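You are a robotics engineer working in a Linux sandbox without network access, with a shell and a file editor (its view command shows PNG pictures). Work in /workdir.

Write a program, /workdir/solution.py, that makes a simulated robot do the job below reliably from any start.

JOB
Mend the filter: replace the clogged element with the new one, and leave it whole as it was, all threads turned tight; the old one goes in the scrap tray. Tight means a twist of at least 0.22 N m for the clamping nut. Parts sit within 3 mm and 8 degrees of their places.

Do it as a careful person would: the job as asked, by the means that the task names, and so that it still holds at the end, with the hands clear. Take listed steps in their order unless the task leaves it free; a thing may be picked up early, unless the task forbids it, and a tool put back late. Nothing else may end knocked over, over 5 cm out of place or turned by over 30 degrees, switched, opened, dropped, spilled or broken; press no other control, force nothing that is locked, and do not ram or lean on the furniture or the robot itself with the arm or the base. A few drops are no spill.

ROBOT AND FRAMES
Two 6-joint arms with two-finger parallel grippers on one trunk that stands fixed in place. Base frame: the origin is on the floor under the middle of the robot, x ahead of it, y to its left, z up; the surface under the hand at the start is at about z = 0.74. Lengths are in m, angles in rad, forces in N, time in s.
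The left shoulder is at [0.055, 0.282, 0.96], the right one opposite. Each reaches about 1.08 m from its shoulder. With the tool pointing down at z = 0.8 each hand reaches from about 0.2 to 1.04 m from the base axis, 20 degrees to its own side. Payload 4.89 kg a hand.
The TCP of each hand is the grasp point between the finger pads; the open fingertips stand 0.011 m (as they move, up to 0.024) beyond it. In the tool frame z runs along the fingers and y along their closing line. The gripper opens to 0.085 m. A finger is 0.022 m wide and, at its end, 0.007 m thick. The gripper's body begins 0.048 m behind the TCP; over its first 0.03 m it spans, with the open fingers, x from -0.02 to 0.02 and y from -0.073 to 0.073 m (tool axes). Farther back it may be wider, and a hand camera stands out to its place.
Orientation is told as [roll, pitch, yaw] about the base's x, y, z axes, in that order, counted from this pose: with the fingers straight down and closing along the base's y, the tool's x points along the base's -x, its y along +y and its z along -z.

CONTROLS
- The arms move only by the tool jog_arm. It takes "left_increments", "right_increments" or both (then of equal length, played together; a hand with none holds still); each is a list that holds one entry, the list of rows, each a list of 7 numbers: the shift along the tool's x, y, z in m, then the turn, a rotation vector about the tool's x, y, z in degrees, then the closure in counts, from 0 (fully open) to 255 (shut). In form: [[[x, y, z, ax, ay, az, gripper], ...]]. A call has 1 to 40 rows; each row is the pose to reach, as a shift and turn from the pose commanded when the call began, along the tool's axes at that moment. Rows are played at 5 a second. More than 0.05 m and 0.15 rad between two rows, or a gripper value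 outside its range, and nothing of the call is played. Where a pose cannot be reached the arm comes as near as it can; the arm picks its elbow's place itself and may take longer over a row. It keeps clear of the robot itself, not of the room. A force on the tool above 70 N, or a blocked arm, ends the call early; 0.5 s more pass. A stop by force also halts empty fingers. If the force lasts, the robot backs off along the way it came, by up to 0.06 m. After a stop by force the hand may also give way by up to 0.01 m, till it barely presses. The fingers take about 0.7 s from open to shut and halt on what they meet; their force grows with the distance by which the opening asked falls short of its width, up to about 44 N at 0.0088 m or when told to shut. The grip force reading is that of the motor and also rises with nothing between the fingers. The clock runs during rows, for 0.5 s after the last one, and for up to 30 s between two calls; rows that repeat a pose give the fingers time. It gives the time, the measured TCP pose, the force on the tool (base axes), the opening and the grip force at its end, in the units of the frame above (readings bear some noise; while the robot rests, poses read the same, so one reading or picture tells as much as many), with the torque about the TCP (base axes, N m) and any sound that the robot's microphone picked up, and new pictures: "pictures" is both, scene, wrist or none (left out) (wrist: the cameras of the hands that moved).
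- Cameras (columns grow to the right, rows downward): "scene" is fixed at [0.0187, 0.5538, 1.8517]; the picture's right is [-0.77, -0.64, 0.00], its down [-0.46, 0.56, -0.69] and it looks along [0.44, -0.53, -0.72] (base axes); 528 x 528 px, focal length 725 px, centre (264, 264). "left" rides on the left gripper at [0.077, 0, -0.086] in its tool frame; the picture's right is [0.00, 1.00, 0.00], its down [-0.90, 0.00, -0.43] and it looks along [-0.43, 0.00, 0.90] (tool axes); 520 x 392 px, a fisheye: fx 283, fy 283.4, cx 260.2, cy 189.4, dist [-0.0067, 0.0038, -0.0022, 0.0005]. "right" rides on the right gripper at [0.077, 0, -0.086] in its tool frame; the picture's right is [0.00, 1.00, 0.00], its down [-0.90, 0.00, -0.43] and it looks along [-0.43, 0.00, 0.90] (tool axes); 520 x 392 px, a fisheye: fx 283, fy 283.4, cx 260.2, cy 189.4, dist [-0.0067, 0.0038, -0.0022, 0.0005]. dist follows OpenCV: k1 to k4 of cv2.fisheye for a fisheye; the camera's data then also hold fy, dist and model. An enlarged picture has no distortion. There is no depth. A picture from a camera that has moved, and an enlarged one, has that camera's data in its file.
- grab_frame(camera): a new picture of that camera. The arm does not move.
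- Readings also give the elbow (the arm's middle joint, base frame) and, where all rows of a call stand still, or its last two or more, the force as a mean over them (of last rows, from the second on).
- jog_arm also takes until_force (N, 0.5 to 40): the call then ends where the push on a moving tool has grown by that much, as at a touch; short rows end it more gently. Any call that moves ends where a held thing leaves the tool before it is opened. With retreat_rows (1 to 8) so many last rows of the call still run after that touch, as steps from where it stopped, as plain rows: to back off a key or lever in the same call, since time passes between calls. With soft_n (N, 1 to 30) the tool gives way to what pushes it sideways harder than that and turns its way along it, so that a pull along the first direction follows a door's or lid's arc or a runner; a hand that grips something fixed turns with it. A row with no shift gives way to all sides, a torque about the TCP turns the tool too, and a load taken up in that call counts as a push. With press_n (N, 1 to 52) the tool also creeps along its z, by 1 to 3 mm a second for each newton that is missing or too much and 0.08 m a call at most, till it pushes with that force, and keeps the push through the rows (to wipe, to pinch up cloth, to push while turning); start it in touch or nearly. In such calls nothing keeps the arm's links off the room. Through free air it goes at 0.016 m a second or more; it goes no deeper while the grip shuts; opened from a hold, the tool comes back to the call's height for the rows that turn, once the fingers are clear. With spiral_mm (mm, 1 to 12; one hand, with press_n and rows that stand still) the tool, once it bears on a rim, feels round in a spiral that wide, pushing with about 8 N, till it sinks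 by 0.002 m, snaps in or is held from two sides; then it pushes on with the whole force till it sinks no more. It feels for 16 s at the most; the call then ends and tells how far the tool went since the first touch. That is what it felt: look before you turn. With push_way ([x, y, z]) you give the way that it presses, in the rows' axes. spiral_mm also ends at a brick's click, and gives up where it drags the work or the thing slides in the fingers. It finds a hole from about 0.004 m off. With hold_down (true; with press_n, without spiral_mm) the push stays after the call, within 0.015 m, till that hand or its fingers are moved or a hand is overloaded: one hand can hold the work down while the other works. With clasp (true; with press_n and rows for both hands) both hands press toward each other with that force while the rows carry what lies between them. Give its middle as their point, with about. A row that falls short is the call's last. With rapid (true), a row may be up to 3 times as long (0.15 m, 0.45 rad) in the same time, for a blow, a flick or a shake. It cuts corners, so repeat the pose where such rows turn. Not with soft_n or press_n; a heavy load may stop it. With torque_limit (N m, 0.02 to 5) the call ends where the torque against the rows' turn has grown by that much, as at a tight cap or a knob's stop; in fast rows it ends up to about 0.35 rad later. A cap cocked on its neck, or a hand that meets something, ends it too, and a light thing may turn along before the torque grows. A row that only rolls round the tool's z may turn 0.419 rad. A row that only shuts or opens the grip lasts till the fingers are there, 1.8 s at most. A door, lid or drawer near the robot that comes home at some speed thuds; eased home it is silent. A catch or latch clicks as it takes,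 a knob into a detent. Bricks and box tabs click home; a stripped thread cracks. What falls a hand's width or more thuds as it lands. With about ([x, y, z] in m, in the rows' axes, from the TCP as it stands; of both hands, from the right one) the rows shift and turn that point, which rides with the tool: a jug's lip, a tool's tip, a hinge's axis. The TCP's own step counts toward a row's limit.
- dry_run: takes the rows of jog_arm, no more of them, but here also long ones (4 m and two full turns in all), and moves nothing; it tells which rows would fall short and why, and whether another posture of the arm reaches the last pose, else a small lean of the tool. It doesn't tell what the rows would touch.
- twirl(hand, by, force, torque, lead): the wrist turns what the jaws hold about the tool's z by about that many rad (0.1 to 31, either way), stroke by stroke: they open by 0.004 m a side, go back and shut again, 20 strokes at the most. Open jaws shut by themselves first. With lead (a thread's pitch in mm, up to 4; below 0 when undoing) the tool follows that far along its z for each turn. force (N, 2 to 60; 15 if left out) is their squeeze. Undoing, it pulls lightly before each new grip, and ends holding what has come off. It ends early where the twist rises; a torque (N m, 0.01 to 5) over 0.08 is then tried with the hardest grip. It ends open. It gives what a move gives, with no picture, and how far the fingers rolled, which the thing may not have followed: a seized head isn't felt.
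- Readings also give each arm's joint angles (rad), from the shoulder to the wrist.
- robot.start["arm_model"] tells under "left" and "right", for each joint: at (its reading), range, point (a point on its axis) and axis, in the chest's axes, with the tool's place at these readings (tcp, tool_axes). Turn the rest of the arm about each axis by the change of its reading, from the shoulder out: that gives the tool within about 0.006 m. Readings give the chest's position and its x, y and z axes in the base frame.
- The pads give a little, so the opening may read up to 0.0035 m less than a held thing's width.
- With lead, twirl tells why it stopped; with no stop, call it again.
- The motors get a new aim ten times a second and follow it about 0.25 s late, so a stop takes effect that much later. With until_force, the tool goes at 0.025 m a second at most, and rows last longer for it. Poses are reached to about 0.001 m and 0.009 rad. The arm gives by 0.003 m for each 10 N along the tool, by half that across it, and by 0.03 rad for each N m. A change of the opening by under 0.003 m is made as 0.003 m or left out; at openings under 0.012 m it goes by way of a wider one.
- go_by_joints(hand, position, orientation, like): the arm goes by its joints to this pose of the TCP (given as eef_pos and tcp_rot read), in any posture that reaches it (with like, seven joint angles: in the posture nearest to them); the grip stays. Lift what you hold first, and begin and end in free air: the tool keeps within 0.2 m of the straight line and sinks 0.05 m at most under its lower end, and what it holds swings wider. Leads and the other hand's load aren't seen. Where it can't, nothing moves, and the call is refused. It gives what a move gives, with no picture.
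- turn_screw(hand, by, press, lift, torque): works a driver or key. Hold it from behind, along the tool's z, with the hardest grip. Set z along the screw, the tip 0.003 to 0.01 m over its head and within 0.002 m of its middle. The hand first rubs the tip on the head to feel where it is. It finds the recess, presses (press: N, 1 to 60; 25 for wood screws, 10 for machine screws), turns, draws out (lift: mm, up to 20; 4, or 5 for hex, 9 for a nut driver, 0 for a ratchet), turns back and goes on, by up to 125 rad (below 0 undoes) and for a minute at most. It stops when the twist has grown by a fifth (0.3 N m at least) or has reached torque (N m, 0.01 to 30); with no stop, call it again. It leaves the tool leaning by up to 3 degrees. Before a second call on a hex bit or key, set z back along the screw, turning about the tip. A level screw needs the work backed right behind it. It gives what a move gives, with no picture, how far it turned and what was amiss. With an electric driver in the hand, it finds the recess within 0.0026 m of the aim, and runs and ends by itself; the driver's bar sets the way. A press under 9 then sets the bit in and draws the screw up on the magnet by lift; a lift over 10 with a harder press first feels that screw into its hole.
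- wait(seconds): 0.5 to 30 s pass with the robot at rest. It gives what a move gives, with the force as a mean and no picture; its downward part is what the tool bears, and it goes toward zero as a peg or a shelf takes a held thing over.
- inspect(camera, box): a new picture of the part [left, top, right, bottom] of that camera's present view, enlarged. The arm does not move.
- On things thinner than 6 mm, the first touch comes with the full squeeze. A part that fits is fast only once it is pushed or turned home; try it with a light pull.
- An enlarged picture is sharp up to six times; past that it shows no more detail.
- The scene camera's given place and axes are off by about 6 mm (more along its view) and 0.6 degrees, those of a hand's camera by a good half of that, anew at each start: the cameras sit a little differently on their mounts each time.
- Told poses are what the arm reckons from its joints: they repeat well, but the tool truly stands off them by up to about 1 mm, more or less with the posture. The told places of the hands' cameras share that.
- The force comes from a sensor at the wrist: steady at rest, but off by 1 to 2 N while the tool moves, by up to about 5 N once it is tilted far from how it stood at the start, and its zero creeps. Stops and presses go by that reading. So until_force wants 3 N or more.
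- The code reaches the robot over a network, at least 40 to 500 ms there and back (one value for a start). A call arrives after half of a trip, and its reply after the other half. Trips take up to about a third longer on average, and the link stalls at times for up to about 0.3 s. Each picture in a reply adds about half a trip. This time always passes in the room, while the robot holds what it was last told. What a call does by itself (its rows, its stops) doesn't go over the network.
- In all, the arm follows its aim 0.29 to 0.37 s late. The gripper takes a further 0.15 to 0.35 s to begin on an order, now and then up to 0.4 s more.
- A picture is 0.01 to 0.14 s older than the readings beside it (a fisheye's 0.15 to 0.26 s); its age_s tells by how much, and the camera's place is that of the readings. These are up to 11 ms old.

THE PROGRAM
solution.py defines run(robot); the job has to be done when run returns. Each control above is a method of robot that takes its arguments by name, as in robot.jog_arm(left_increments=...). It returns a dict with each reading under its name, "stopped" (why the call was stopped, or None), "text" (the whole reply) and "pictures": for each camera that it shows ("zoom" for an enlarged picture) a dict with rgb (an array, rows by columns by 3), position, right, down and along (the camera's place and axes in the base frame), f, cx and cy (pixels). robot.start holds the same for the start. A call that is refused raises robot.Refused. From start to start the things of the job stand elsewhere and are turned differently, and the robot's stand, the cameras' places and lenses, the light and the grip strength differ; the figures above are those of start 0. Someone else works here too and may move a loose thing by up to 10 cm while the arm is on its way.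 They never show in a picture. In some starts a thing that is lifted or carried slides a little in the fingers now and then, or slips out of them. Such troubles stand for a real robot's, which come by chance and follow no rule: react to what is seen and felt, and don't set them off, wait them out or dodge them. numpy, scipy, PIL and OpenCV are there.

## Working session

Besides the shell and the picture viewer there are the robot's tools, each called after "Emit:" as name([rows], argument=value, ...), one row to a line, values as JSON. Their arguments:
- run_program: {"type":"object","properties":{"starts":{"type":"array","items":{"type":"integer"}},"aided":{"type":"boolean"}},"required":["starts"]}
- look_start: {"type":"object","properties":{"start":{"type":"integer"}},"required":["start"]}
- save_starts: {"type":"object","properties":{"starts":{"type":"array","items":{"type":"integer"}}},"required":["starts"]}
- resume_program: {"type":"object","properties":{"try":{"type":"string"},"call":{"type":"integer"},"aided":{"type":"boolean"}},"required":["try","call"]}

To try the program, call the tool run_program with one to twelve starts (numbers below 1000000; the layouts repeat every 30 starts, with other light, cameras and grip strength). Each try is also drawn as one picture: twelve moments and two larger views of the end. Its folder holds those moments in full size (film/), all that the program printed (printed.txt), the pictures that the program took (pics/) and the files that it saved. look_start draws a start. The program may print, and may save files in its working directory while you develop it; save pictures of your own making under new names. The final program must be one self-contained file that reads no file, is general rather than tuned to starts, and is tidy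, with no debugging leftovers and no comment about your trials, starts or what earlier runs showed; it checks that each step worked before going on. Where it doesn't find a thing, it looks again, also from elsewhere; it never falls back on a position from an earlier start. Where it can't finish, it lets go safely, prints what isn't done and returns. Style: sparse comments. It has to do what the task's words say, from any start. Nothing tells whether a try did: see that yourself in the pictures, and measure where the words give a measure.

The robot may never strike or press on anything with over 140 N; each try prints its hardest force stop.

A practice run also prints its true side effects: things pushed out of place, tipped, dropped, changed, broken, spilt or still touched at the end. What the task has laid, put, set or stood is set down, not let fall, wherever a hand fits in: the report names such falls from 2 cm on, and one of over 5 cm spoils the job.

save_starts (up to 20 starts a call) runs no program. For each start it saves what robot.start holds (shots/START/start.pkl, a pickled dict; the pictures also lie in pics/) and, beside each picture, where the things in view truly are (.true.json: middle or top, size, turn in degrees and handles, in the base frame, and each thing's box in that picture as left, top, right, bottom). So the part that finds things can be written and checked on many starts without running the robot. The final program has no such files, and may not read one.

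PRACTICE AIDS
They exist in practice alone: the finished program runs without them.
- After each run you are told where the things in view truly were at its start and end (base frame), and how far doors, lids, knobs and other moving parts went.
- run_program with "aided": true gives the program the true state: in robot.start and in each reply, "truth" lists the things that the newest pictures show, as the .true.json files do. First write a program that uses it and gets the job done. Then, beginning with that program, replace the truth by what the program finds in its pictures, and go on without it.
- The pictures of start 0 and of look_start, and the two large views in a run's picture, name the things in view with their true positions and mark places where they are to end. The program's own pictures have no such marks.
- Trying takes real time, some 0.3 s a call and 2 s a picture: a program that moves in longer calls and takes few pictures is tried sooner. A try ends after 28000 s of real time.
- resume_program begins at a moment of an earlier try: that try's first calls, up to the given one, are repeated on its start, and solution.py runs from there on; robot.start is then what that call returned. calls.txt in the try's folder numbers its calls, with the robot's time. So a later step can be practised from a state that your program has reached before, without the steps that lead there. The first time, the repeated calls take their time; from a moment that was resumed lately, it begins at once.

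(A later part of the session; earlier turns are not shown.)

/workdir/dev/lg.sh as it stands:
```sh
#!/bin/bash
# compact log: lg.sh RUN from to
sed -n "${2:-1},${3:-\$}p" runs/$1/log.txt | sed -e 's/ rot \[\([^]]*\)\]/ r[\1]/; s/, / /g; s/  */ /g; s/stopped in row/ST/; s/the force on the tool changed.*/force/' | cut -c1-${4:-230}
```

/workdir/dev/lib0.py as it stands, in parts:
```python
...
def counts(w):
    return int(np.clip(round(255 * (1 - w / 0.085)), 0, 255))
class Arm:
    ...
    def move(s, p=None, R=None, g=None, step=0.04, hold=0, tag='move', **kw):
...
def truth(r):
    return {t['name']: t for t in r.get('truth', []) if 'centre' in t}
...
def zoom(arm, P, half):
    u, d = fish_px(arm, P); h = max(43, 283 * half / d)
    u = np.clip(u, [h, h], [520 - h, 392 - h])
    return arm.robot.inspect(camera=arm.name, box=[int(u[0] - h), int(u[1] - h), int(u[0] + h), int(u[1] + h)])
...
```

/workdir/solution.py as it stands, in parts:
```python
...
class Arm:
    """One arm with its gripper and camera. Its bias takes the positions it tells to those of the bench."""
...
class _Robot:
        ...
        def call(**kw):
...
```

View /workdir/runs/019_start1/film.png

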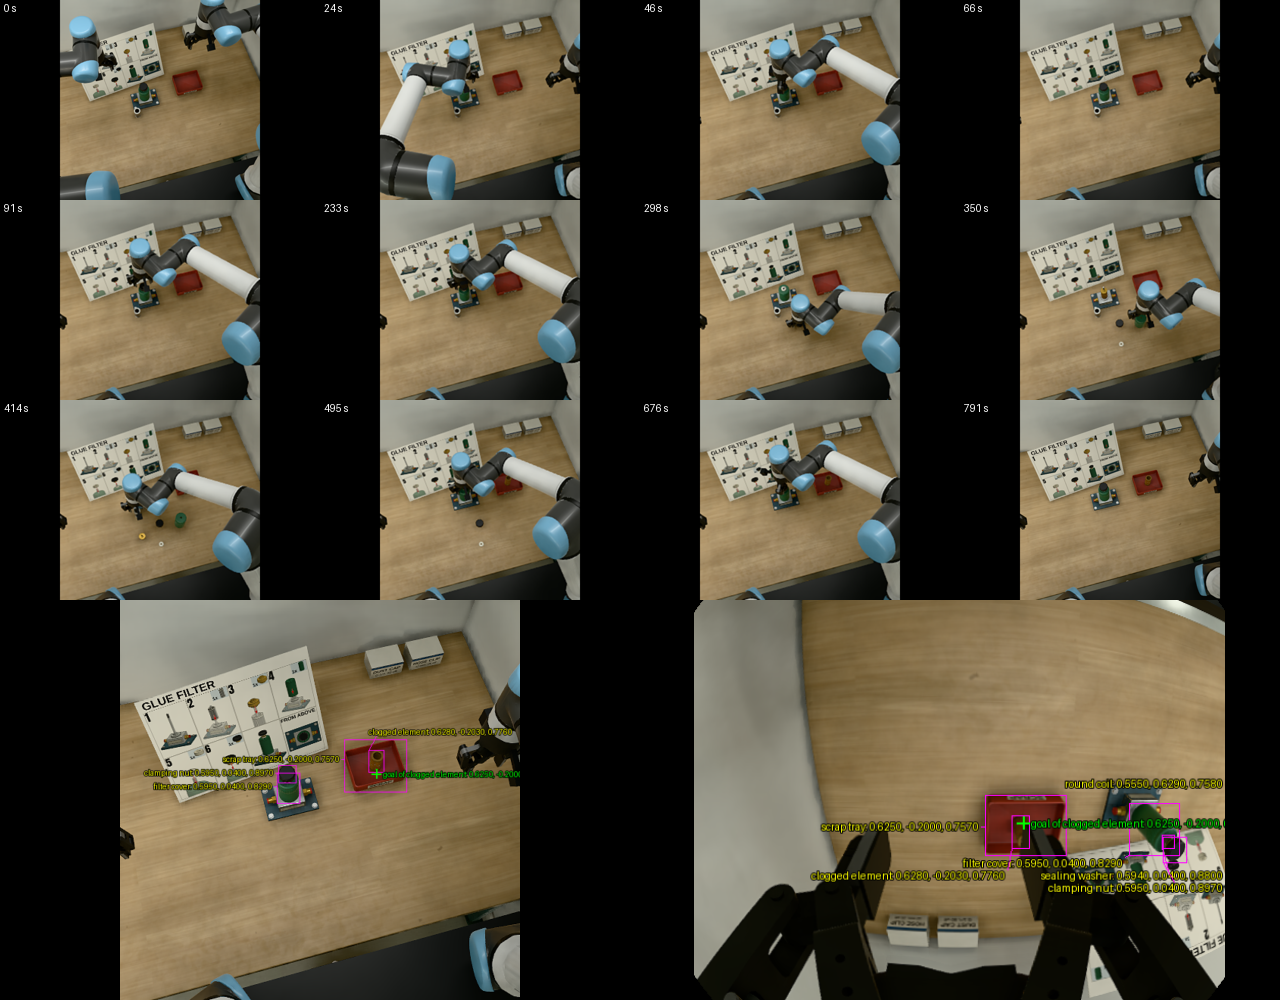

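```bash
cd /workdir && grep -n 'twir' runs/019_start1/log.txt | cut -c1-420; n=$(grep -n 'twir' runs/019_start1/log.txt | tail -1 | cut -d: -f1); dev/lg.sh 019_start1 $((n-8)) $((n+24)) 260
```

```text
51:  39 167.4 twir r n=0 g= {'force': 30, 'by': -31, 'lead': -1.25, 'torque': 1.0} p [0.5946, 0.0399, 0.9168] rot [0.011, 0.002, 3.136] F [-0.1, 0.2, 0.2] T [-0.04, -0.01, 0.0] w 0.0558  ['fingers rolled: -15.708', 'strokes: 6']
53:  41 232.9 twir r n=0 g= {'force': 30, 'by': -31, 'lead': -1.25, 'torque': 1.0} p [0.5952, 0.0402, 0.9189] rot [0.014, -0.008, 3.138] F [0.3, -0.4, 0.0] T [0.04, 0.03, 0.01] w 0.0558  ['fingers rolled: -12.566', 'strokes: 5']
55:  43 281.7 twir r n=0 g= {'force': 30, 'by': -31, 'lead': -1.25, 'torque': 1.0} p [0.5948, 0.0402, 0.9253] rot [-0.003, -0.01, 3.131] F [0.3, -0.3, -0.8] T [0.06, 0.03, -0.02] w 0.0378 it has come off its thread and is still held ['fingers rolled: -9.425', 'strokes: 4']
287: 203 609.6 twir r n=0 g= {'force': 30, 'by': 31, 'lead': 1.25, 'torque': 0.3} p [0.5946, 0.04, 0.9182] rot [0.01, 0.011, -2.088] F [0.6, -0.1, 0.3] T [0.02, 0.07, 0.0] w 0.0554  ['fingers rolled: 17.802', 'strokes: 7']
289: 205 676.3 twir r n=0 g= {'force': 30, 'by': 31, 'lead': 1.25, 'torque': 0.3} p [0.5951, 0.0399, 0.9153] rot [0.005, -0.016, -2.089] F [0.4, 0.0, 0.3] T [0.01, 0.03, 0.0] w 0.0554  ['fingers rolled: 15.708', 'strokes: 6']
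291: 207 715.7 twir r n=0 g= {'force': 30, 'by': 31, 'lead': 1.25, 'torque': 0.3} p [0.5949, 0.04, 0.913] rot [0.004, -0.01, 0.587] F [0.1, -0.6, 0.0] T [0.09, -0.01, 0.0] w 0.0558 the twist at the wrist rose to the torque asked for ['fingers rolled: 4.468', 'strokes: 4']
 > see_held clamping nut tool: mid=[ 0.0005 -0.0002 0.0157] ax=[ 0.001 0.007 -1. ] world: mid=[0.5946 0.0402 0.9377] ax=[-0.002 0.004 1. ] TRUE [0.594 0.04 0.938] tilt 0 yaw 98.0 [0.2s]
 200 537.5 jog_ r n=2 g=255 p [0.5939 0.0398 0.9393] r[0.011 -0.002 0.003] F [0.5 -0.4 0.3] T [0.06 0.06 0.0] w 0.0374 
 201 538.6 jog_ r n=2 g=255 p [0.5948 0.0396 0.9379] r[0.003 0.0 0.004] F [0.5 -0.5 0.3] T [0.08 0.06 0.01] w 0.0374 
 202 540.8 jog_ r n=7 g=255 {'until_force': 6} p [0.5949 0.0398 0.92] r[0.005 0.002 0.004] F [0.7 -0.2 1.1] T [0.12 0.03 0.0] w 0.0374 ST 7 (right hand): force
 203 609.6 twir r n=0 g= {'force': 30 'by': 31 'lead': 1.25 'torque': 0.3} p [0.5946 0.04 0.9182] r[0.01 0.011 -2.088] F [0.6 -0.1 0.3] T [0.02 0.07 0.0] w 0.0554 ['fingers rolled: 17.802' 'strokes: 7']
 204 610.7 jog_ r n=2 g=89 p [0.5945 0.0398 0.9162] r[0.004 0.0 -2.087] F [0.1 -0.7 0.2] T [0.1 0.0 0.0] w 0.0554 
 205 676.3 twir r n=0 g= {'force': 30 'by': 31 'lead': 1.25 'torque': 0.3} p [0.5951 0.0399 0.9153] r[0.005 -0.016 -2.089] F [0.4 0.0 0.3] T [0.01 0.03 0.0] w 0.0554 ['fingers rolled: 15.708' 'strokes: 6']
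 206 677.4 jog_ r n=2 g=89 p [0.5947 0.0399 0.9134] r[0.002 0.0 -2.089] F [0.0 -0.2 0.0] T [0.04 -0.02 0.01] w 0.0554 
 207 715.7 twir r n=0 g= {'force': 30 'by': 31 'lead': 1.25 'torque': 0.3} p [0.5949 0.04 0.913] r[0.004 -0.01 0.587] F [0.1 -0.6 0.0] T [0.09 -0.01 0.0] w 0.0558 the twist at the wrist rose to the torque asked for ['fingers rolled: 4.468' 'strokes: 4']
 208 716.9 jog_ r n=3 g=88 p [0.5949 0.04 0.913] r[0.004 -0.01 0.587] F [-0.1 -0.4 0.2] T [0.05 -0.04 0.01] w 0.0558 
 209 718.4 jog_ r n=4 g=88 p [0.5949 0.0398 0.9548] r[0.004 -0.01 0.587] F [0.0 -0.7 0.2] T [0.11 -0.02 -0.01] w 0.0558 
 210 inspect r {'box': [187 127 325 264]} 
 > fit clamping nut mid=[0.5951 0.04 0.8975] ax=[-0. -0. 1.] e=0.45 c=0.90 TRUE [0.595 0.04 0.897] tilt 0 yaw 75.0 [0.1s]
 211 720.9 jog_ r n=8 g=79 p [0.5941 0.0392 0.9469] r[0.0 -0.002 0.003] F [0.2 -0.6 0.8] T [0.1 0.02 0.0] w 0.0589 
 212 722.0 jog_ r n=2 g=79 p [0.5942 0.0392 0.947] r[0.0 -0.004 0.003] F [0.2 0.0 0.3] T [0.0 0.01 0.01] w 0.0589 
 213 723.0 jog_ r n=2 g=79 p [0.5945 0.0403 0.9468] r[0.0 -0.004 0.003] F [0.1 0.0 0.4] T [0.0 -0.02 0.01] w 0.0589 
 214 724.1 jog_ r n=2 g=79 p [0.5943 0.0393 0.9469] r[0.004 0.005 0.003] F [0.2 -0.1 0.5] T [0.01 0.0 0.0] w 0.0589 
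 215 726.3 jog_ r n=8 g=79 {'until_force': 6} p [0.5943 0.0393 0.9118] r[0.004 0.005 0.003] F [0.0 -0.5 0.2] T [0.08 -0.02 0.0] w 0.0589 
 216 728.8 jog_ r n=3 g=255 p [0.5942 0.0398 0.9122] r[0.004 0.005 0.001] F [1.1 -2.2 3.1] T [-0.18 0.17 -0.07] w 0.0374 
 217 730.0 jog_ r n=40 g=255 {'torque_limit': 0.37} p [0.5941 0.0398 0.9121] r[0.003 0.005 -0.009] F [1.9 2.8 0.3] T [-0.41 -0.05 0.05] w 0.0371 ST 3 (right hand): the torque grew by the amount asked; the commanded pose is now the measured one 
 218 731.6 jog_ r n=3 g=79 p [0.5941 0.0398 0.9121] r[0.002 0.005 -0.009] F [0.6 -0.2 -0.1] T [0.03 0.07 0.01] w 0.0593 
 219 732.7 jog_ r n=2 g=79 p [0.5941 0.0398 0.9121] r[0.001 0.005 0.0] F [0.3 -0.7 0.4] T [0.1 0.02 0.01] w 0.0593 
 220 734.7 jog_ r n=3 g=255 p [0.5941 0.0398 0.9122] r[0.002 0.007 0.002] F [-0.4 -0.8 0.9] T [0.59 0.1 -0.15] w 0.0374 
 221 736.1 jog_ r n=40 g=255 {'torque_limit': 0.45999999999999996} p [0.594 0.0398 0.9121] r[0.003 0.005 -0.021] F [1.3 0.9 0.4] T [-0.58 0.02 -0.12] w 0.0371 ST 4 (right hand): the torque grew by the amount asked; the commanded pose is now the measured one 
 222 737.8 jog_ r n=3 g=79 p [0.5941 0.0397 0.912] r[0.002 0.007 -0.014] F [0.2 -0.3 0.4] T [0.05 -0.01 -0.01] w 0.0593 
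 223 738.8 jog_ r n=2 g=79 p [0.5941 0.0397 0.912] r[0.002 0.007 0.004] F [0.4 -0.5 0.9] T [0.07 0.04 -0.01] w 0.0593 
 224 740.7 jog_ r n=3 g=255 p [0.5941 0.0398 0.9121] r[0.002 0.007 0.002] F [1.0 2.3 0.6] T [-0.39 -0.14 0.06] w 0.0374 
 225 741.8 jog_ r n=40 g=255 {'torque_limit': 0.22999999999999998} p [0.594 0.0398 0.912] r[0.002 0.007 -0.008] F [0.0 -3.4 2.0] T [0.12 0.19 -0.33] w 0.0374 ST 3 (right hand): the torque grew by the amount asked; the commanded pose is now the measured one 
 226 743.5 jog_ r n=3 g=79 p [0.594 0.0398 0.912] r[0.002 0.007 0.0] F [-0.1 -0.7 0.6] T [0.09 -0.04 -0.01] w 0.0593 
 227 744.5 jog_ r n=2 g=79 p [0.594 0.0398 0.912] r[0.002 0.007 0.0] F [0.3 -0.4 0.1] T [0.05 0.02 -0.01] w 0.0593 
 228 746.4 jog_ r n=3 g=255 p [0.5942 0.0398 0.9122] r[0.002 0.007 0.004] F [-0.2 0.8 0.3] T [0.47 -0.07 -0.03] w 0.0374 
 229 747.6 jog_ r n=40 g=255 {'torque_limit': 0.32} p [0.5942 0.0398 0.9121] r[0.002 0.007 -0.009] F [0.9 2.9 0.3] T [-0.18 -0.14 0.04] w 0.0374 ST 3 (right hand): the torque grew by the amount asked; the commanded pose is now the measured one 
 230 749.2 jog_ r n=3 g=79 p [0.5941 0.0398 0.912] r[0.002 0.009 0.0] F [0.5 -0.3 0.4] T [0.04 0.04 0.0] w 0.0593 
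```

```bash
cd /workdir; ls runs; grep -l -i 'torque' runs/*/solution.py | head -20; grep -n 'n=40' runs/019_start1/log.txt | sed 's/  */ /g' | cut -c1-210
```

```text
003_start24
004_start24
005_start24
006_start24
007_start24
008_start24
009_start24
010_start24
011_start24
012_start24
013_start24
014_start24
015_start24
016_start0
017_start1
017_start13
017_start15
017_start2
017_start20
017_start23
017_start24
017_start29
017_start3
017_start5
017_start6
017_start9
018_start1
019_start1
runs/004_start24/solution.py
runs/005_start24/solution.py
runs/006_start24/solution.py
runs/007_start24/solution.py
runs/008_start24/solution.py
runs/009_start24/solution.py
runs/010_start24/solution.py
runs/011_start24/solution.py
runs/012_start24/solution.py
runs/013_start24/solution.py
runs/014_start24/solution.py
runs/015_start24/solution.py
runs/016_start0/solution.py
runs/017_start1/solution.py
runs/017_start13/solution.py
runs/017_start15/solution.py
runs/017_start2/solution.py
runs/017_start20/solution.py
runs/017_start23/solution.py
runs/017_start24/solution.py
302: 217 730.0 jog_ r n=40 g=255 {'torque_limit': 0.37} p [0.5941, 0.0398, 0.9121] rot [0.003, 0.005, -0.009] F [1.9, 2.8, 0.3] T [-0.41, -0.05, 0.05] w 0.0371 stopped in row 3 (right hand): the torque grew by 
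306: 221 736.1 jog_ r n=40 g=255 {'torque_limit': 0.45999999999999996} p [0.594, 0.0398, 0.9121] rot [0.003, 0.005, -0.021] F [1.3, 0.9, 0.4] T [-0.58, 0.02, -0.12] w 0.0371 stopped in row 4 (right hand): the t
310: 225 741.8 jog_ r n=40 g=255 {'torque_limit': 0.22999999999999998} p [0.594, 0.0398, 0.912] rot [0.002, 0.007, -0.008] F [0.0, -3.4, 2.0] T [0.12, 0.19, -0.33] w 0.0374 stopped in row 3 (right hand): the to
314: 229 747.6 jog_ r n=40 g=255 {'torque_limit': 0.32} p [0.5942, 0.0398, 0.9121] rot [0.002, 0.007, -0.009] F [0.9, 2.9, 0.3] T [-0.18, -0.14, 0.04] w 0.0374 stopped in row 3 (right hand): the torque grew by 
318: 233 753.2 jog_ r n=40 g=255 {'torque_limit': 0.21999999999999997} p [0.5941, 0.0398, 0.912] rot [0.002, 0.009, -0.002] F [-0.7, 0.1, -0.2] T [0.59, 0.03, -0.23] w 0.0374 stopped in row 3 (right hand): the 
322: 237 758.8 jog_ r n=40 g=255 {'torque_limit': 0.29} p [0.594, 0.0398, 0.9119] rot [0.002, 0.01, -0.007] F [0.5, -1.9, 0.9] T [-0.3, 0.07, -0.09] w 0.0374 stopped in row 3 (right hand): the torque grew by th
326: 241 764.7 jog_ r n=40 g=255 {'torque_limit': 0.18} p [0.5941, 0.0398, 0.9119] rot [0.0, 0.004, -0.003] F [0.9, -1.3, 0.1] T [-0.31, 0.05, -0.11] w 0.0374 stopped in row 3 (right hand): the torque grew by t
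330: 245 771.3 jog_ r n=40 g=255 {'torque_limit': 0.51} p [0.594, 0.0398, 0.9119] rot [0.0, 0.004, -0.025] F [0.1, 0.5, 0.0] T [0.48, -0.05, 0.01] w 0.0371 stopped in row 4 (right hand): the torque grew by the 
334: 249 777.1 jog_ r n=40 g=255 {'torque_limit': 0.31} p [0.594, 0.0398, 0.9119] rot [0.002, 0.004, -0.021] F [0.3, 0.9, 0.1] T [0.51, -0.01, -0.29] w 0.0374 stopped in row 4 (right hand): the torque grew by t
338: 253 783.2 jog_ r n=40 g=255 {'torque_limit': 0.32999999999999996} p [0.594, 0.0398, 0.9119] rot [0.002, 0.005, -0.014] F [-0.2, 3.5, -0.4] T [-0.15, -0.2, -0.17] w 0.0374 stopped in row 4 (right hand): the
```

```bash
cd /workdir && for r in 012 013 014 015; do echo "== $r"; awk '/^def run/,0' runs/${r}_start24/solution.py | head -40; cat runs/${r}_start24/printed.txt | sed 's/, / /g; s/  */ /g' | cut -c1-200 | tail -42; done 2>/dev/null | head -230
```

```text
== 012
def run(robot):
    L, R = Arm(robot, 'left'), Arm(robot, 'right')
    c = np.array([0.5952, 0.0402])
    for i in range(5):
        r = R.call('twirl', hand='right', by=31.0, force=30, lead=1.25, torque=0.4)
        ltruth(zoom(L, [*c, 0.89], 0.03))
        if r['stopped']: break
    R.sync()
    R.move(g=255, hold=2)
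    R.call('wait', seconds=0.5)
    for k in range(6):
        R.move(R=R.cR @ Rot.from_rotvec([0, 0, 0.004]).as_matrix(), hold=3)
== 013
def run(robot):
    L, R = Arm(robot, 'left'), Arm(robot, 'right')
    c = np.array([0.5952, 0.0402])
    for i in range(5):
        r = R.call('twirl', hand='right', by=31.0, force=30, lead=1.25, torque=0.4)
        ltruth(zoom(L, [*c, 0.89], 0.03))
        if r['stopped']: break
    R.sync()
    R.move(g=255, hold=2)
    R.call('wait', seconds=0.5)
    for k in range(6):
        R.move(R=R.cR @ Rot.from_rotvec([0, 0, 0.004]).as_matrix(), hold=3)
== 014
def run(robot):
    L, R = Arm(robot, 'left'), Arm(robot, 'right')
    c = np.array([0.5952, 0.0402])
    def yaw():
        r = zoom(L, [*c, 0.89], 0.03); log('    yaw', truth(r)['clamping nut']['yaw'])
    def turn(a, **kw):
        return R.move(R=R.cR @ Rot.from_rotvec([0, 0, a]).as_matrix(), **kw)
    R.move([*c, 0.925]); R.move(R=down(1.5)); R.move(R=down(0.0)); fine(R, [*c, 0.9125], down(0), 0.0005)
    R.move(g=255, hold=2)
    for k in range(4):
        turn(-0.02, hold=4)
    turn(-1.2, hold=4); yaw()
    for k in range(22):
        r = turn(0.08, hold=5)
        if k % 3 == 0: yaw()
    yaw()
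== 015
def run(robot):
    L, R = Arm(robot, 'left'), Arm(robot, 'right')
    c = np.array([0.5952, 0.0402])
    def yaw():
        r = zoom(L, [*c, 0.89], 0.03); log('    yaw', truth(r)['clamping nut']['yaw'])
    def turn(a, **kw):
        return R.move(R=R.cR @ Rot.from_rotvec([0, 0, a]).as_matrix(), **kw)
    if R.width < 0.03: return
    R.call('twirl', hand='right', by=17.0, force=30, lead=1.25, torque=0.4); R.sync()
    R.move([*c, 0.914])
    R.call('twirl', hand='right', by=15.0, force=30, lead=1.25, torque=0.4); R.sync()
    R.move([*c, 0.9125])
    R.call('twirl', hand='right', by=6.5, force=30, lead=1.25, torque=0.4); R.sync()
    yaw()
    y = R.last['right_tcp_rot'][2]
    R.move([*c, 0.925], g=counts(0.056)); R.move(R=down(y / 2)); R.move(R=down(0.0)); fine(R, [*c, 0.9125], down(1.5), 0.0005)
    R.move(g=255, hold=2)
    turn(1.0, hold=4, torque_limit=0.1); yaw()
    for k in range(24):
        r = turn(0.1, hold=5)
        if k % 3 == 0: yaw()
    yaw()
```

```bash
cd /workdir && for r in 014 015; do echo "== $r"; cat runs/${r}_start24/log.txt | sed 's/, / /g; s/  */ /g' | cut -c1-200 | tail -48; done
```

```text
== 014
move t 516.8 r p [0.5954 0.0405 0.9253] e [0.2 0.3 0.3] rot [0.005 0.005 -0.002] F [-0.7 0.4 0.3] T [-0.04 -0.1 -0.01] w 0.0 ff 25.7 
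move t 519.9 r p [0.5956 0.0402 0.925] e [0.4 0. 0. ] rot [0.0 0.002 1.501] F [-0.1 0.5 0.0] T [-0.05 -0.01 -0.02] w 0.0 ff 26.3 
move t 523.0 r p [0.5957 0.0402 0.9251] e [0.5 0. 0.1] rot [-0.001 0.002 0.003] F [-0.2 0.8 0.3] T [-0.11 -0.02 -0.01] w 0.0 ff 25.5 
move t 524.3 r p [0.5955 0.0404 0.9235] e [ 0.3 0.2 11. ] rot [0.0 -0.004 0.005] F [-4.2 -2.6 22.6] T [-0.13 0.11 -0.01] w 0.0 ff 25.3 
move t 525.8 r p [0.5955 0.0404 0.9235] e [ 0.3 0.2 11. ] rot [0.0 -0.004 0.005] F [-4.7 -2.3 22.9] T [-0.16 0.06 -0.01] w 0.0 ff 25.8 
move t 527.7 r p [0.5955 0.0404 0.9235] e [ 0.3 0.2 11. ] rot [0.002 -0.007 0.023] F [-4.5 -1.7 23.1] T [-0.21 0.01 -0.03] w 0.0 ff 26.2 
move t 529.6 r p [0.5954 0.0404 0.9235] e [ 0.2 0.2 11. ] rot [0.003 -0.009 0.041] F [-3.7 -1.7 23.1] T [-0.19 0.07 -0.03] w 0.0 ff 25.8 
move t 531.5 r p [0.5955 0.0406 0.9235] e [ 0.3 0.4 11. ] rot [-0.002 -0.008 0.064] F [-3.8 -1.9 22.5] T [-0.13 0.12 -0.05] w 0.0 ff 25.8 
move t 533.5 r p [0.5956 0.0406 0.9235] e [ 0.4 0.4 11. ] rot [0.0 -0.004 0.082] F [-4.3 -2.7 22.6] T [-0.11 0.07 -0.02] w 0.0 ff 26.0 
move t 537.0 r p [0.5945 0.042 0.9236] e [-0.7 1.8 11.1] rot [-0.003 -0.003 1.284] F [-6.4 2.4 22.4] T [0.02 0.12 -0.05] w 0.0 ff 25.8 
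 yaw -100.0
move t 539.6 r p [0.5948 0.0418 0.9236] e [-0.4 1.6 11.1] rot [-0.007 -0.005 1.209] F [-5.7 2.8 22.3] T [-0.03 0.04 0.0] w 0.0 ff 26.0 
 yaw -100.0
move t 542.1 r p [0.5952 0.0419 0.9237] e [ 0. 1.7 11.2] rot [-0.007 -0.007 1.127] F [-3.4 3.1 21.5] T [0.01 0.02 0.0] w 0.0 ff 26.0 
move t 544.2 r p [0.5955 0.0417 0.9237] e [ 0.3 1.5 11.2] rot [-0.003 -0.007 1.046] F [-2.9 3.7 21.8] T [-0.04 0.05 -0.03] w 0.0 ff 25.8 
move t 546.4 r p [0.5957 0.0416 0.9237] e [ 0.5 1.4 11.2] rot [-0.005 -0.004 0.962] F [-2.7 3.0 21.8] T [-0.01 0.07 0.01] w 0.0 ff 25.8 
 yaw -100.0
move t 549.0 r p [0.596 0.0415 0.9234] e [ 0.8 1.3 10.9] rot [-0.007 -0.002 0.887] F [-3.3 -0.1 21.9] T [-0.01 0.09 0.02] w 0.0 ff 25.5 
move t 551.1 r p [0.5961 0.0411 0.9234] e [ 0.9 0.9 10.9] rot [-0.005 -0.011 0.805] F [-0.2 1.1 22.3] T [-0.18 0.02 0.02] w 0.0 ff 25.6 
move t 553.2 r p [0.5962 0.0411 0.9234] e [ 1. 0.9 10.9] rot [-0.007 -0.005 0.726] F [-0.9 0.6 21.4] T [-0.07 0.03 0.02] w 0.0 ff 25.9 
 yaw -100.0
move t 555.8 r p [0.5961 0.0408 0.9235] e [ 0.9 0.6 11. ] rot [-0.003 -0.012 0.644] F [-0.6 0.7 22.3] T [-0.08 0.02 0.01] w 0.0 ff 25.0 
move t 557.9 r p [0.5962 0.0408 0.9235] e [ 1. 0.6 11. ] rot [-0.007 -0.007 0.567] F [-0.6 1.2 21.5] T [-0.09 0.06 0.02] w 0.0 ff 25.7 
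move t 560.0 r p [0.5963 0.0405 0.9235] e [ 1.1 0.3 11. ] rot [-0.002 -0.007 0.484] F [-0.8 0.5 21.5] T [-0.12 -0.02 0.01] w 0.0 ff 25.6 
 yaw -100.0
move t 562.6 r p [0.5963 0.0404 0.9235] e [ 1.1 0.2 11. ] rot [-0.003 -0.012 0.405] F [-0.7 -2.1 22.6] T [-0.09 0.08 0.02] w 0.0 ff 26.1 
move t 564.7 r p [0.5965 0.0401 0.9235] e [ 1.3 -0.1 11. ] rot [0.0 -0.01 0.328] F [-0.5 -1.8 22.4] T [-0.19 0.04 0.03] w 0.0 ff 26.3 
move t 566.8 r p [0.5965 0.0401 0.9235] e [ 1.3 -0.1 11. ] rot [-0.003 -0.012 0.248] F [-0.8 -1.5 21.8] T [-0.17 0.1 0.02] w 0.0 ff 25.7 
 yaw -100.0
move t 569.4 r p [0.5965 0.0399 0.9235] e [ 1.3 -0.3 11. ] rot [-0.002 -0.009 0.164] F [-0.9 -2.0 21.9] T [-0.15 0.06 0.02] w 0.0 ff 25.6 
move t 571.5 r p [0.5966 0.0398 0.9235] e [ 1.4 -0.4 11. ] rot [0.002 -0.005 0.089] F [-1.2 -2.6 21.9] T [-0.09 0.02 0.02] w 0.0 ff 25.8 
move t 573.6 r p [0.5965 0.0398 0.9235] e [ 1.3 -0.4 11. ] rot [-0.005 -0.009 0.007] F [-1.6 -4.3 22.1] T [-0.15 0.07 0.02] w 0.0 ff 25.9 
 yaw -100.0
move t 576.2 r p [0.5964 0.0396 0.9235] e [ 1.2 -0.6 11. ] rot [-0.003 -0.012 -0.07] F [-1.8 -4.3 22.8] T [-0.18 0.07 0.03] w 0.0 ff 25.5 
move t 578.3 r p [0.5965 0.0396 0.9235] e [ 1.3 -0.6 11. ] rot [-0.005 -0.007 -0.155] F [-2.0 -4.8 22.5] T [-0.17 0.11 0.02] w 0.0 ff 25.9 
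move t 580.4 r p [0.5963 0.0393 0.9236] e [ 1.1 -0.9 11.1] rot [0.0 -0.008 -0.236] F [-1.3 -4.5 22.1] T [-0.19 0.06 0.0] w 0.0 ff 26.2 
 yaw -100.0
move t 583.0 r p [0.5962 0.0393 0.9236] e [ 1. -0.9 11.1] rot [0.0 -0.011 -0.311] F [-1.7 -4.9 22.2] T [-0.11 0.07 0.03] w 0.0 ff 26.0 
move t 585.2 r p [0.5963 0.0392 0.9236] e [ 1.1 -1. 11.1] rot [-0.004 -0.005 -0.393] F [-2.2 -5.1 22.5] T [-0.2 0.06 0.03] w 0.0 ff 25.8 
move t 587.3 r p [0.5961 0.0391 0.9236] e [ 0.9 -1.1 11.1] rot [0.0 -0.01 -0.468] F [-1.8 -4.3 22.1] T [-0.25 0.13 0.03] w 0.0 ff 26.2 
 yaw -100.0
 yaw -100.0
== 015
twirl t 576.6 r p [0.595 0.0401 0.9188] e [ 0.3 -0.2 -3.4] rot [-0.011 -0.002 -1.286] F [0.1 0.1 -0.2] T [0.0 0.02 -0.01] w 0.0553 ff 0.0 ['fingers rolled: 17.0' 'strokes: 7']
move t 578.3 r p [0.5952 0.0398 0.9138] e [ 0. -0.4 -0.2] rot [-0.011 -0.002 -1.286] F [0.2 0.3 0.0] T [-0.05 0.03 -0.01] w 0.0372 ff 0.1 
twirl t 644.5 r p [0.5951 0.04 0.9118] e [-0.1 -0.2 -2.2] rot [-0.009 0.016 -0.579] F [0.2 0.2 0.6] T [-0.02 0.01 -0.01] w 0.0553 ff 0.0 ['fingers rolled: 14.992' 'strokes: 6']
move t 646.2 r p [0.5953 0.0401 0.9127] e [ 0.1 -0.1 0.2] rot [-0.009 0.016 -0.579] F [0.3 0.5 0.3] T [-0.07 0.02 -0.02] w 0.0372 ff 0.1 
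twirl t 687.6 r p [0.5946 0.04 0.9118] e [-0.6 -0.2 -0.7] rot [0.006 0.012 0.565] F [-0.4 0.0 0.3] T [0.01 -0.07 -0.01] w 0.0553 ff 0.1 the twist at the wrist rose to the torque asked for ['fingers ro
 yaw -133.0
move t 689.2 r p [0.5954 0.0401 0.9253] e [ 0.2 -0.1 0.3] rot [0.006 0.012 0.565] F [0.5 0.5 -0.7] T [-0.05 0.04 -0.01] w 0.0553 ff 0.1 
move t 690.7 r p [0.5956 0.0402 0.9254] e [0.4 0. 0.4] rot [0.0 0.002 0.285] F [0.0 -0.1 -0.3] T [0.01 0.0 -0.02] w 0.0553 ff 0.1 
move t 692.2 r p [0.5955 0.0404 0.9249] e [ 0.3 0.2 -0.1] rot [0.0 0.0 0.002] F [-0.7 0.3 -0.5] T [-0.05 -0.1 0.0] w 0.0553 ff 0.1 
move t 695.5 r p [0.5952 0.0402 0.9126] e [0. 0. 0.1] rot [0.004 0.002 1.501] F [0.0 0.2 -0.4] T [-0.02 0.0 0.01] w 0.0553 ff 0.1 
move t 698.1 r p [0.5948 0.0403 0.9128] e [-0.4 0.1 0.3] rot [0.004 0.0 1.497] F [2.5 1.1 -0.2] T [0.08 0.21 -0.09] w 0.0375 ff 31.6 
move t 699.2 r p [0.5948 0.0403 0.9128] e [-0.4 0.1 0.3] rot [0.002 0.0 1.475] F [0.4 1.0 0.3] T [-0.04 0.16 -0.62] w 0.0372 ff 30.4 stopped in row 2 (right hand): the torque grew by the amount asked;
 yaw -131.0
move t 701.7 r p [0.5948 0.0404 0.9128] e [0. 0.1 0. ] rot [0.004 0.0 1.403] F [-1.2 -0.6 0.6] T [-0.05 -0.42 0.3] w 0.0372 ff 30.4 
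 yaw -131.0
move t 704.3 r p [0.5948 0.0404 0.9126] e [ 0. 0.1 -0.2] rot [0.004 0.0 1.3] F [-1.5 0.0 1.2] T [-0.15 -0.14 0.32] w 0.0375 ff 30.6 
move t 706.4 r p [0.5948 0.0404 0.9124] e [ 0. 0.1 -0.4] rot [0.004 0.0 1.203] F [-0.2 0.7 0.3] T [-0.24 -0.36 0.09] w 0.0375 ff 31.7 
move t 708.5 r p [0.5949 0.0405 0.9123] e [ 0.1 0.2 -0.5] rot [0.005 -0.002 1.096] F [-0.7 0.4 0.5] T [0.06 0.35 0.05] w 0.0375 ff 30.7 
 yaw -132.0
move t 711.1 r p [0.5949 0.0405 0.9122] e [ 0.1 0.2 -0.6] rot [0.003 -0.002 1.004] F [2.7 -0.7 -0.2] T [0.1 0.36 0.19] w 0.0372 ff 30.9 
move t 713.2 r p [0.5948 0.0405 0.9124] e [ 0. 0.2 -0.4] rot [0.0 0.005 0.9] F [0.3 -1.6 -0.3] T [0.23 0.36 0.13] w 0.0375 ff 32.0 
move t 715.3 r p [0.595 0.0406 0.9123] e [ 0.2 0.3 -0.5] rot [0.002 0.005 0.799] F [1.8 0.6 -0.2] T [-0.3 -0.25 0.2] w 0.038 ff 31.7 
 yaw -133.0
move t 717.9 r p [0.5951 0.0406 0.9125] e [ 0.3 0.3 -0.3] rot [0.002 0.005 0.693] F [1.1 -0.7 0.3] T [0.24 0.34 -0.2] w 0.0375 ff 31.3 
move t 720.0 r p [0.5952 0.0406 0.9125] e [ 0.4 0.3 -0.3] rot [0.004 0.005 0.597] F [0.7 -1.9 0.6] T [0.26 0.24 0.1] w 0.0372 ff 30.4 
move t 722.1 r p [0.5952 0.0406 0.9123] e [ 0.4 0.3 -0.5] rot [0.004 0.005 0.501] F [0.6 -0.6 0.3] T [-0.31 -0.04 0.24] w 0.0375 ff 31.6 
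 yaw -134.0
move t 724.7 r p [0.5952 0.0405 0.9124] e [ 0.4 0.2 -0.4] rot [0.003 0.007 0.398] F [-0.5 1.0 -0.5] T [0.16 0.02 0.22] w 0.038 ff 31.2 
move t 726.8 r p [0.5951 0.0404 0.9125] e [ 0.3 0.1 -0.3] rot [0.003 0.003 0.295] F [3.3 -1.7 0.5] T [0.19 0.08 -0.08] w 0.0375 ff 30.7 
move t 729.0 r p [0.5948 0.0404 0.9124] e [ 0. 0.1 -0.4] rot [0.002 0.005 0.199] F [-0.8 -1.9 1.1] T [0.37 0.09 0.12] w 0.0372 ff 30.1 
 yaw -134.0
move t 731.5 r p [0.5948 0.0403 0.9123] e [ 0. 0. -0.5] rot [0.002 0.005 0.101] F [0.1 0.7 0.4] T [-0.45 -0.04 0.28] w 0.0375 ff 31.7 
move t 733.6 r p [0.5946 0.0402 0.9123] e [-0.2 -0.1 -0.5] rot [0.004 0.005 0.0] F [0.2 1.0 -0.9] T [-0.44 0.02 0.17] w 0.038 ff 31.6 
move t 735.8 r p [0.5948 0.0402 0.9123] e [ 0. -0.1 -0.5] rot [0.003 0.005 -0.103] F [0.7 0.7 -0.2] T [-0.39 -0.04 0.03] w 0.0375 ff 31.2 
 yaw -135.0
move t 738.3 r p [0.5946 0.0402 0.9124] e [-0.2 -0.1 -0.4] rot [0.004 0.007 -0.2] F [-0.1 0.4 -0.1] T [-0.4 0.04 0.17] w 0.0372 ff 31.2 
move t 740.4 r p [0.5945 0.0403 0.9124] e [-0.3 0. -0.4] rot [0.002 0.007 -0.299] F [-0.7 1.5 0.4] T [0.09 -0.12 0.38] w 0.0375 ff 31.2 
move t 742.6 r p [0.5946 0.0403 0.9123] e [-0.2 0. -0.5] rot [0.0 0.007 -0.403] F [0.0 0.0 0.9] T [-0.35 0.19 0.11] w 0.038 ff 32.0 
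 yaw -136.0
move t 745.1 r p [0.5945 0.0404 0.9124] e [-0.3 0.1 -0.4] rot [0.0 0.007 -0.505] F [-1.3 -0.6 -0.3] T [0.27 -0.1 0.02] w 0.0375 ff 30.9 
move t 747.3 r p [0.5945 0.0404 0.9124] e [-0.3 0.1 -0.4] rot [-0.002 0.004 -0.6] F [0.9 0.6 0.2] T [0.2 -0.22 0.32] w 0.0372 ff 30.5 
move t 749.4 r p [0.5944 0.0406 0.9123] e [-0.4 0.3 -0.5] rot [-0.004 0.005 -0.695] F [-1.2 1.1 -0.3] T [0.15 -0.33 0.31] w 0.0375 ff 31.5 
 yaw -136.0
move t 752.1 r p [0.5945 0.0406 0.9124] e [-0.3 0.3 -0.4] rot [-0.002 0.005 -0.798] F [-2.0 -0.6 -0.1] T [0.16 -0.19 0.19] w 0.038 ff 32.4 
move t 754.4 r p [0.5945 0.0407 0.9124] e [-0.3 0.4 -0.4] rot [-0.002 0.005 -0.906] F [-0.2 0.6 1.0] T [-0.34 0.33 0.01] w 0.0375 ff 31.4 
 yaw -137.0
```

```bash
cd /workdir && awk '/^def run/{exit} {print}' runs/015_start24/solution.py > dev/lib.py; cat dev/lib.py; dev/lg.sh 019_start1 40 52
```

```text
import numpy as np, json, pickle
from scipy.spatial.transform import Rotation as Rot
R0 = np.diag([-1.0, 1.0, -1.0])
LOG = open('log.txt', 'w')
def log(*a):
    print(*a, file=LOG, flush=True)
def rpy(r, p, y):
    return Rot.from_euler('xyz', [r, p, y]).as_matrix() @ R0
def down(yaw=0.0):
    return rpy(0, 0, yaw)
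def counts(w):
    return int(np.clip(round(255 * (1 - w / 0.085)), 0, 255))
class Arm:
    def __init__(s, robot, name):
        s.robot, s.name = robot, name
        s.take(robot.start); s.sync(); s.g = counts(s.width)
    def take(s, r):
        s.last = r
        n = s.name
        s.p = np.array(r[n + '_eef_pos']); s.R = rpy(*r[n + '_tcp_rot'])
        s.f = np.array(r[n + '_wrist_force']); s.t = np.array(r[n + '_wrist_torque']); s.width = r[n + '_width']
    def sync(s):
        s.cp, s.cR = s.p.copy(), s.R.copy()
    def show(s, tag):
        r = s.last; n = s.name
        extra = [l for l in r['text'].split('\n') if not l.startswith(('left_', 'right_', 'chest', 'time', 'left joints', 'right joints'))]
        log(tag, 't', r['time'], n[0], 'p', r[n + '_eef_pos'], 'e', np.round((s.p - s.cp) * 1000, 1), 'rot', r[n + '_tcp_rot'], 'F', r[n + '_wrist_force'], 'T', r[n + '_wrist_torque'], 'w', s.width, 'ff', r[n + '_finger_force'], r['stopped'] or '', extra or '')
    def move(s, p=None, R=None, g=None, step=0.04, hold=0, tag='move', **kw):
        p = s.cp if p is None else np.array(p, float)
        R = s.cR if R is None else R
        if g is not None: s.g = g
        d = s.cR.T @ (p - s.cp)
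        w = Rot.from_matrix(s.cR.T @ R).as_rotvec()
        n = int(max(1, np.ceil(np.linalg.norm(d) / step), np.ceil(np.linalg.norm(w) / 0.14)))
        rows = [[*map(float, d * k / n), *map(float, np.degrees(w * k / n)), s.g] for k in range(1, n + 1)]
        rows += [rows[-1]] * hold
        r = s.robot.jog_arm(**{s.name + '_increments': [rows]}, **kw)
        s.take(r); s.cp, s.cR = p.copy(), R.copy()
        s.show(tag)
        if r['stopped']: s.sync()
        return r
    def call(s, fn, **kw):
        r = getattr(s.robot, fn)(**kw); s.take(r); s.show(fn); return r
def truth(r):
    return {t['name']: t for t in r.get('truth', []) if 'centre' in t}
CAMP = np.array([0.077, 0, -0.086])
def frame(z, x):
    z = np.array(z, float); z /= np.linalg.norm(z); x = np.array(x, float); x -= z * (x @ z); x /= np.linalg.norm(x)
    return np.c_[x, np.cross(z, x), z]
def fish_px(arm, P):
    q = arm.R.T @ (np.array(P) - arm.p) - CAMP
    v = np.array([q[1], -0.9026 * q[0] - 0.4305 * q[2], -0.4305 * q[0] + 0.9026 * q[2]])
    r = np.hypot(v[0], v[1]); th = np.arctan2(r, v[2])
    return np.array([260.2, 189.4]) + 283 * th * v[:2] / max(r, 1e-9), np.linalg.norm(v)
def zoom(arm, P, half):
    u, d = fish_px(arm, P); h = max(43, 283 * half / d)
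    u = np.clip(u, [h, h], [520 - h, 392 - h])
    return arm.robot.inspect(camera=arm.name, box=[int(u[0] - h), int(u[1] - h), int(u[0] + h), int(u[1] + h)])
SEEN = {}
def ltruth(r):
    for t in r.get('truth', []):
        if t['name'] not in ('scrap tray', 'leaflet', 'round coil') and SEEN.get(t['name']) != t: SEEN[t['name']] = t; log('     ', *t.values())
def fine(A, p, R=None, tol=0.0003):
    p = np.array(p, float); R = A.cR if R is None else R
    A.move(p, R, hold=1)
    for i in range(4):
        e = p - A.p
        if np.abs(e[:2]).max() < tol: break
        A.move(A.cp + e, hold=1, tag='  fine')
 > fit new element mid=[0.5229 0.0948 0.7719] ax=[-0.001 0.003 1. ] e=0.67 c=1.00 | mid=[0.5229 0.0948 0.7719] ax=[-0.001 0.003 1. ] e=0.67 c=1.00 TRUE [0.523 0.095 0.772] tilt 0 yaw 150.0 [6.3s]
 > find new element mid=[0.5229 0.0948 0.7719] ax=[-0.001 0.003 1. ] [6.8s]
=== bring clamping nut park
 > grasp right p=[0.5952 0.04 0.9124] z=[-0. 0. -1.] x=[-1. 0. 0.] open=0.061 [0.2s]
 33 91.2 jog_ r n=16 g=73 p [0.5952 0.0404 0.9549] r[0.006 0.003 0.0] F [0.0 0.5 -0.2] T [-0.08 -0.01 -0.01] w 0.0612 
 34 inspect r {'box': [186 128 323 265]} 
 > fit clamping nut mid=[0.5949 0.0404 0.8977] ax=[ 0.01 -0. 1. ] e=0.53 c=0.87 TRUE [0.595 0.04 0.897] tilt 0 yaw -90.0 [0.1s]
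 35 92.5 jog_ r n=2 g=73 p [0.5952 0.0404 0.955] r[0.006 0.003 0.0] F [0.1 0.3 -0.1] T [-0.05 0.01 0.0] w 0.0612 
 36 93.6 jog_ r n=2 g=73 p [0.5939 0.0394 0.9549] r[-0.007 -0.004 0.0] F [0.1 0.2 -0.1] T [-0.05 0.0 0.01] w 0.0612 
 37 94.6 jog_ r n=2 g=73 p [0.5942 0.0404 0.9549] r[0.005 0.003 0.0] F [0.0 0.1 -0.2] T [-0.04 -0.01 0.01] w 0.0612 
 38 97.1 jog_ r n=9 g=73 {'until_force': 6} p [0.594 0.0402 0.9125] r[0.005 0.003 0.0] F [0.0 0.0 -0.1] T [0.0 -0.01 0.02] w 0.0612 
 39 167.4 twir r n=0 g= {'force': 30 'by': -31 'lead': -1.25 'torque': 1.0} p [0.5946 0.0399 0.9168] r[0.011 0.002 3.136] F [-0.1 0.2 0.2] T [-0.04 -0.01 0.0] w 0.0558 ['fingers rolled: -15.708' 'strokes: 6']
 40 168.5 jog_ r n=2 g=88 p [0.5944 0.0402 0.9155] r[0.002 0.003 3.136] F [0.1 0.4 -0.1] T [-0.07 0.0 0.02] w 0.0558 
```

```bash
cd /workdir && cat dev/lib.py > solution.py && cat >> solution.py <<'E'
def run(robot):
    R = Arm(robot, 'right')
    c = np.array([0.595, 0.04])
    def yaw():
        r = zoom(R, [*c, 0.89], 0.03); t = truth(r).get('clamping nut', {}); return t.get('yaw'), t.get('centre')
    R.show = lambda tag: None
    def meas(tag, n=6):
        T = []
        for i in range(n):
            r = R.call('wait', seconds=0.5); T.append(r['right_wrist_torque'])
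        T = np.array(T)
        log(tag, 'rot', r['right_tcp_rot'][2], 'w', r['right_width'], 'ff', r['right_finger_force'], 'Tz', T[:, 2], 'mean %.3f' % T[:, 2].mean(), 'sdx %.2f' % T[:, 0].std(), yaw())
    def turn(a, **kw):
        return R.move(R=R.cR @ Rot.from_rotvec([0, 0, a]).as_matrix(), **kw)
    meas('open')
    for w in (0.037, 0.034, 0.031, 0.028, 0.0):
        R.move(g=counts(w), hold=3); meas(f'grip {w}')
    r = R.call('wait', seconds=4); log('long', r['text'])
    for k in range(12):
        turn(-0.03, hold=1); meas('loosen', 4)
    for k in range(4):
        turn(-0.15, hold=1); meas('loosen', 4)
    for k in range(3):
        turn(0.15, hold=1); meas('tighten', 4)
    for k in range(24):
        turn(0.03, hold=1); meas('tighten', 4)
E
```

```text
(no output)
```

Emit:
resume_program(try="runs/019_start1", call=38, aided=true)

```text
start 1: the program ran to its end; ended at 388 s after 306 calls; force stops 0; side effects: gf knob is still touched; picture: runs/020_start1/film.png
truly, at the start (base frame, m): new element middle [0.523, 0.095, 0.772], turned 150.0 degrees; filter cover middle [0.595, 0.04, 0.829], turned -90.0 degrees; sealing washer middle [0.595, 0.04, 0.88], turned -90.0 degrees; clamping nut middle [0.595, 0.04, 0.897], turned -90.0 degrees; scrap tray top [0.625, -0.2, 0.744], turned -90.0 degrees; leaflet middle [0.779, 0.124, 0.873], turned -83.0 degrees; scrap tray middle [0.625, -0.2, 0.757], turned -90.0 degrees
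truly, at the end (base frame, m): new element middle [0.523, 0.095, 0.772], turned 150.0 degrees; filter cover middle [0.595, 0.04, 0.829], turned -90.0 degrees; sealing washer middle [0.595, 0.04, 0.88], turned -90.0 degrees; clamping nut middle [0.595, 0.04, 0.897], turned -101.0 degrees; scrap tray top [0.625, -0.2, 0.744], turned -90.0 degrees; leaflet middle [0.779, 0.124, 0.873], turned -83.0 degrees; scrap tray middle [0.625, -0.2, 0.757], turned -90.0 degrees; round coil middle [0.555, 0.629, 0.758], turned -90.0 degrees
```

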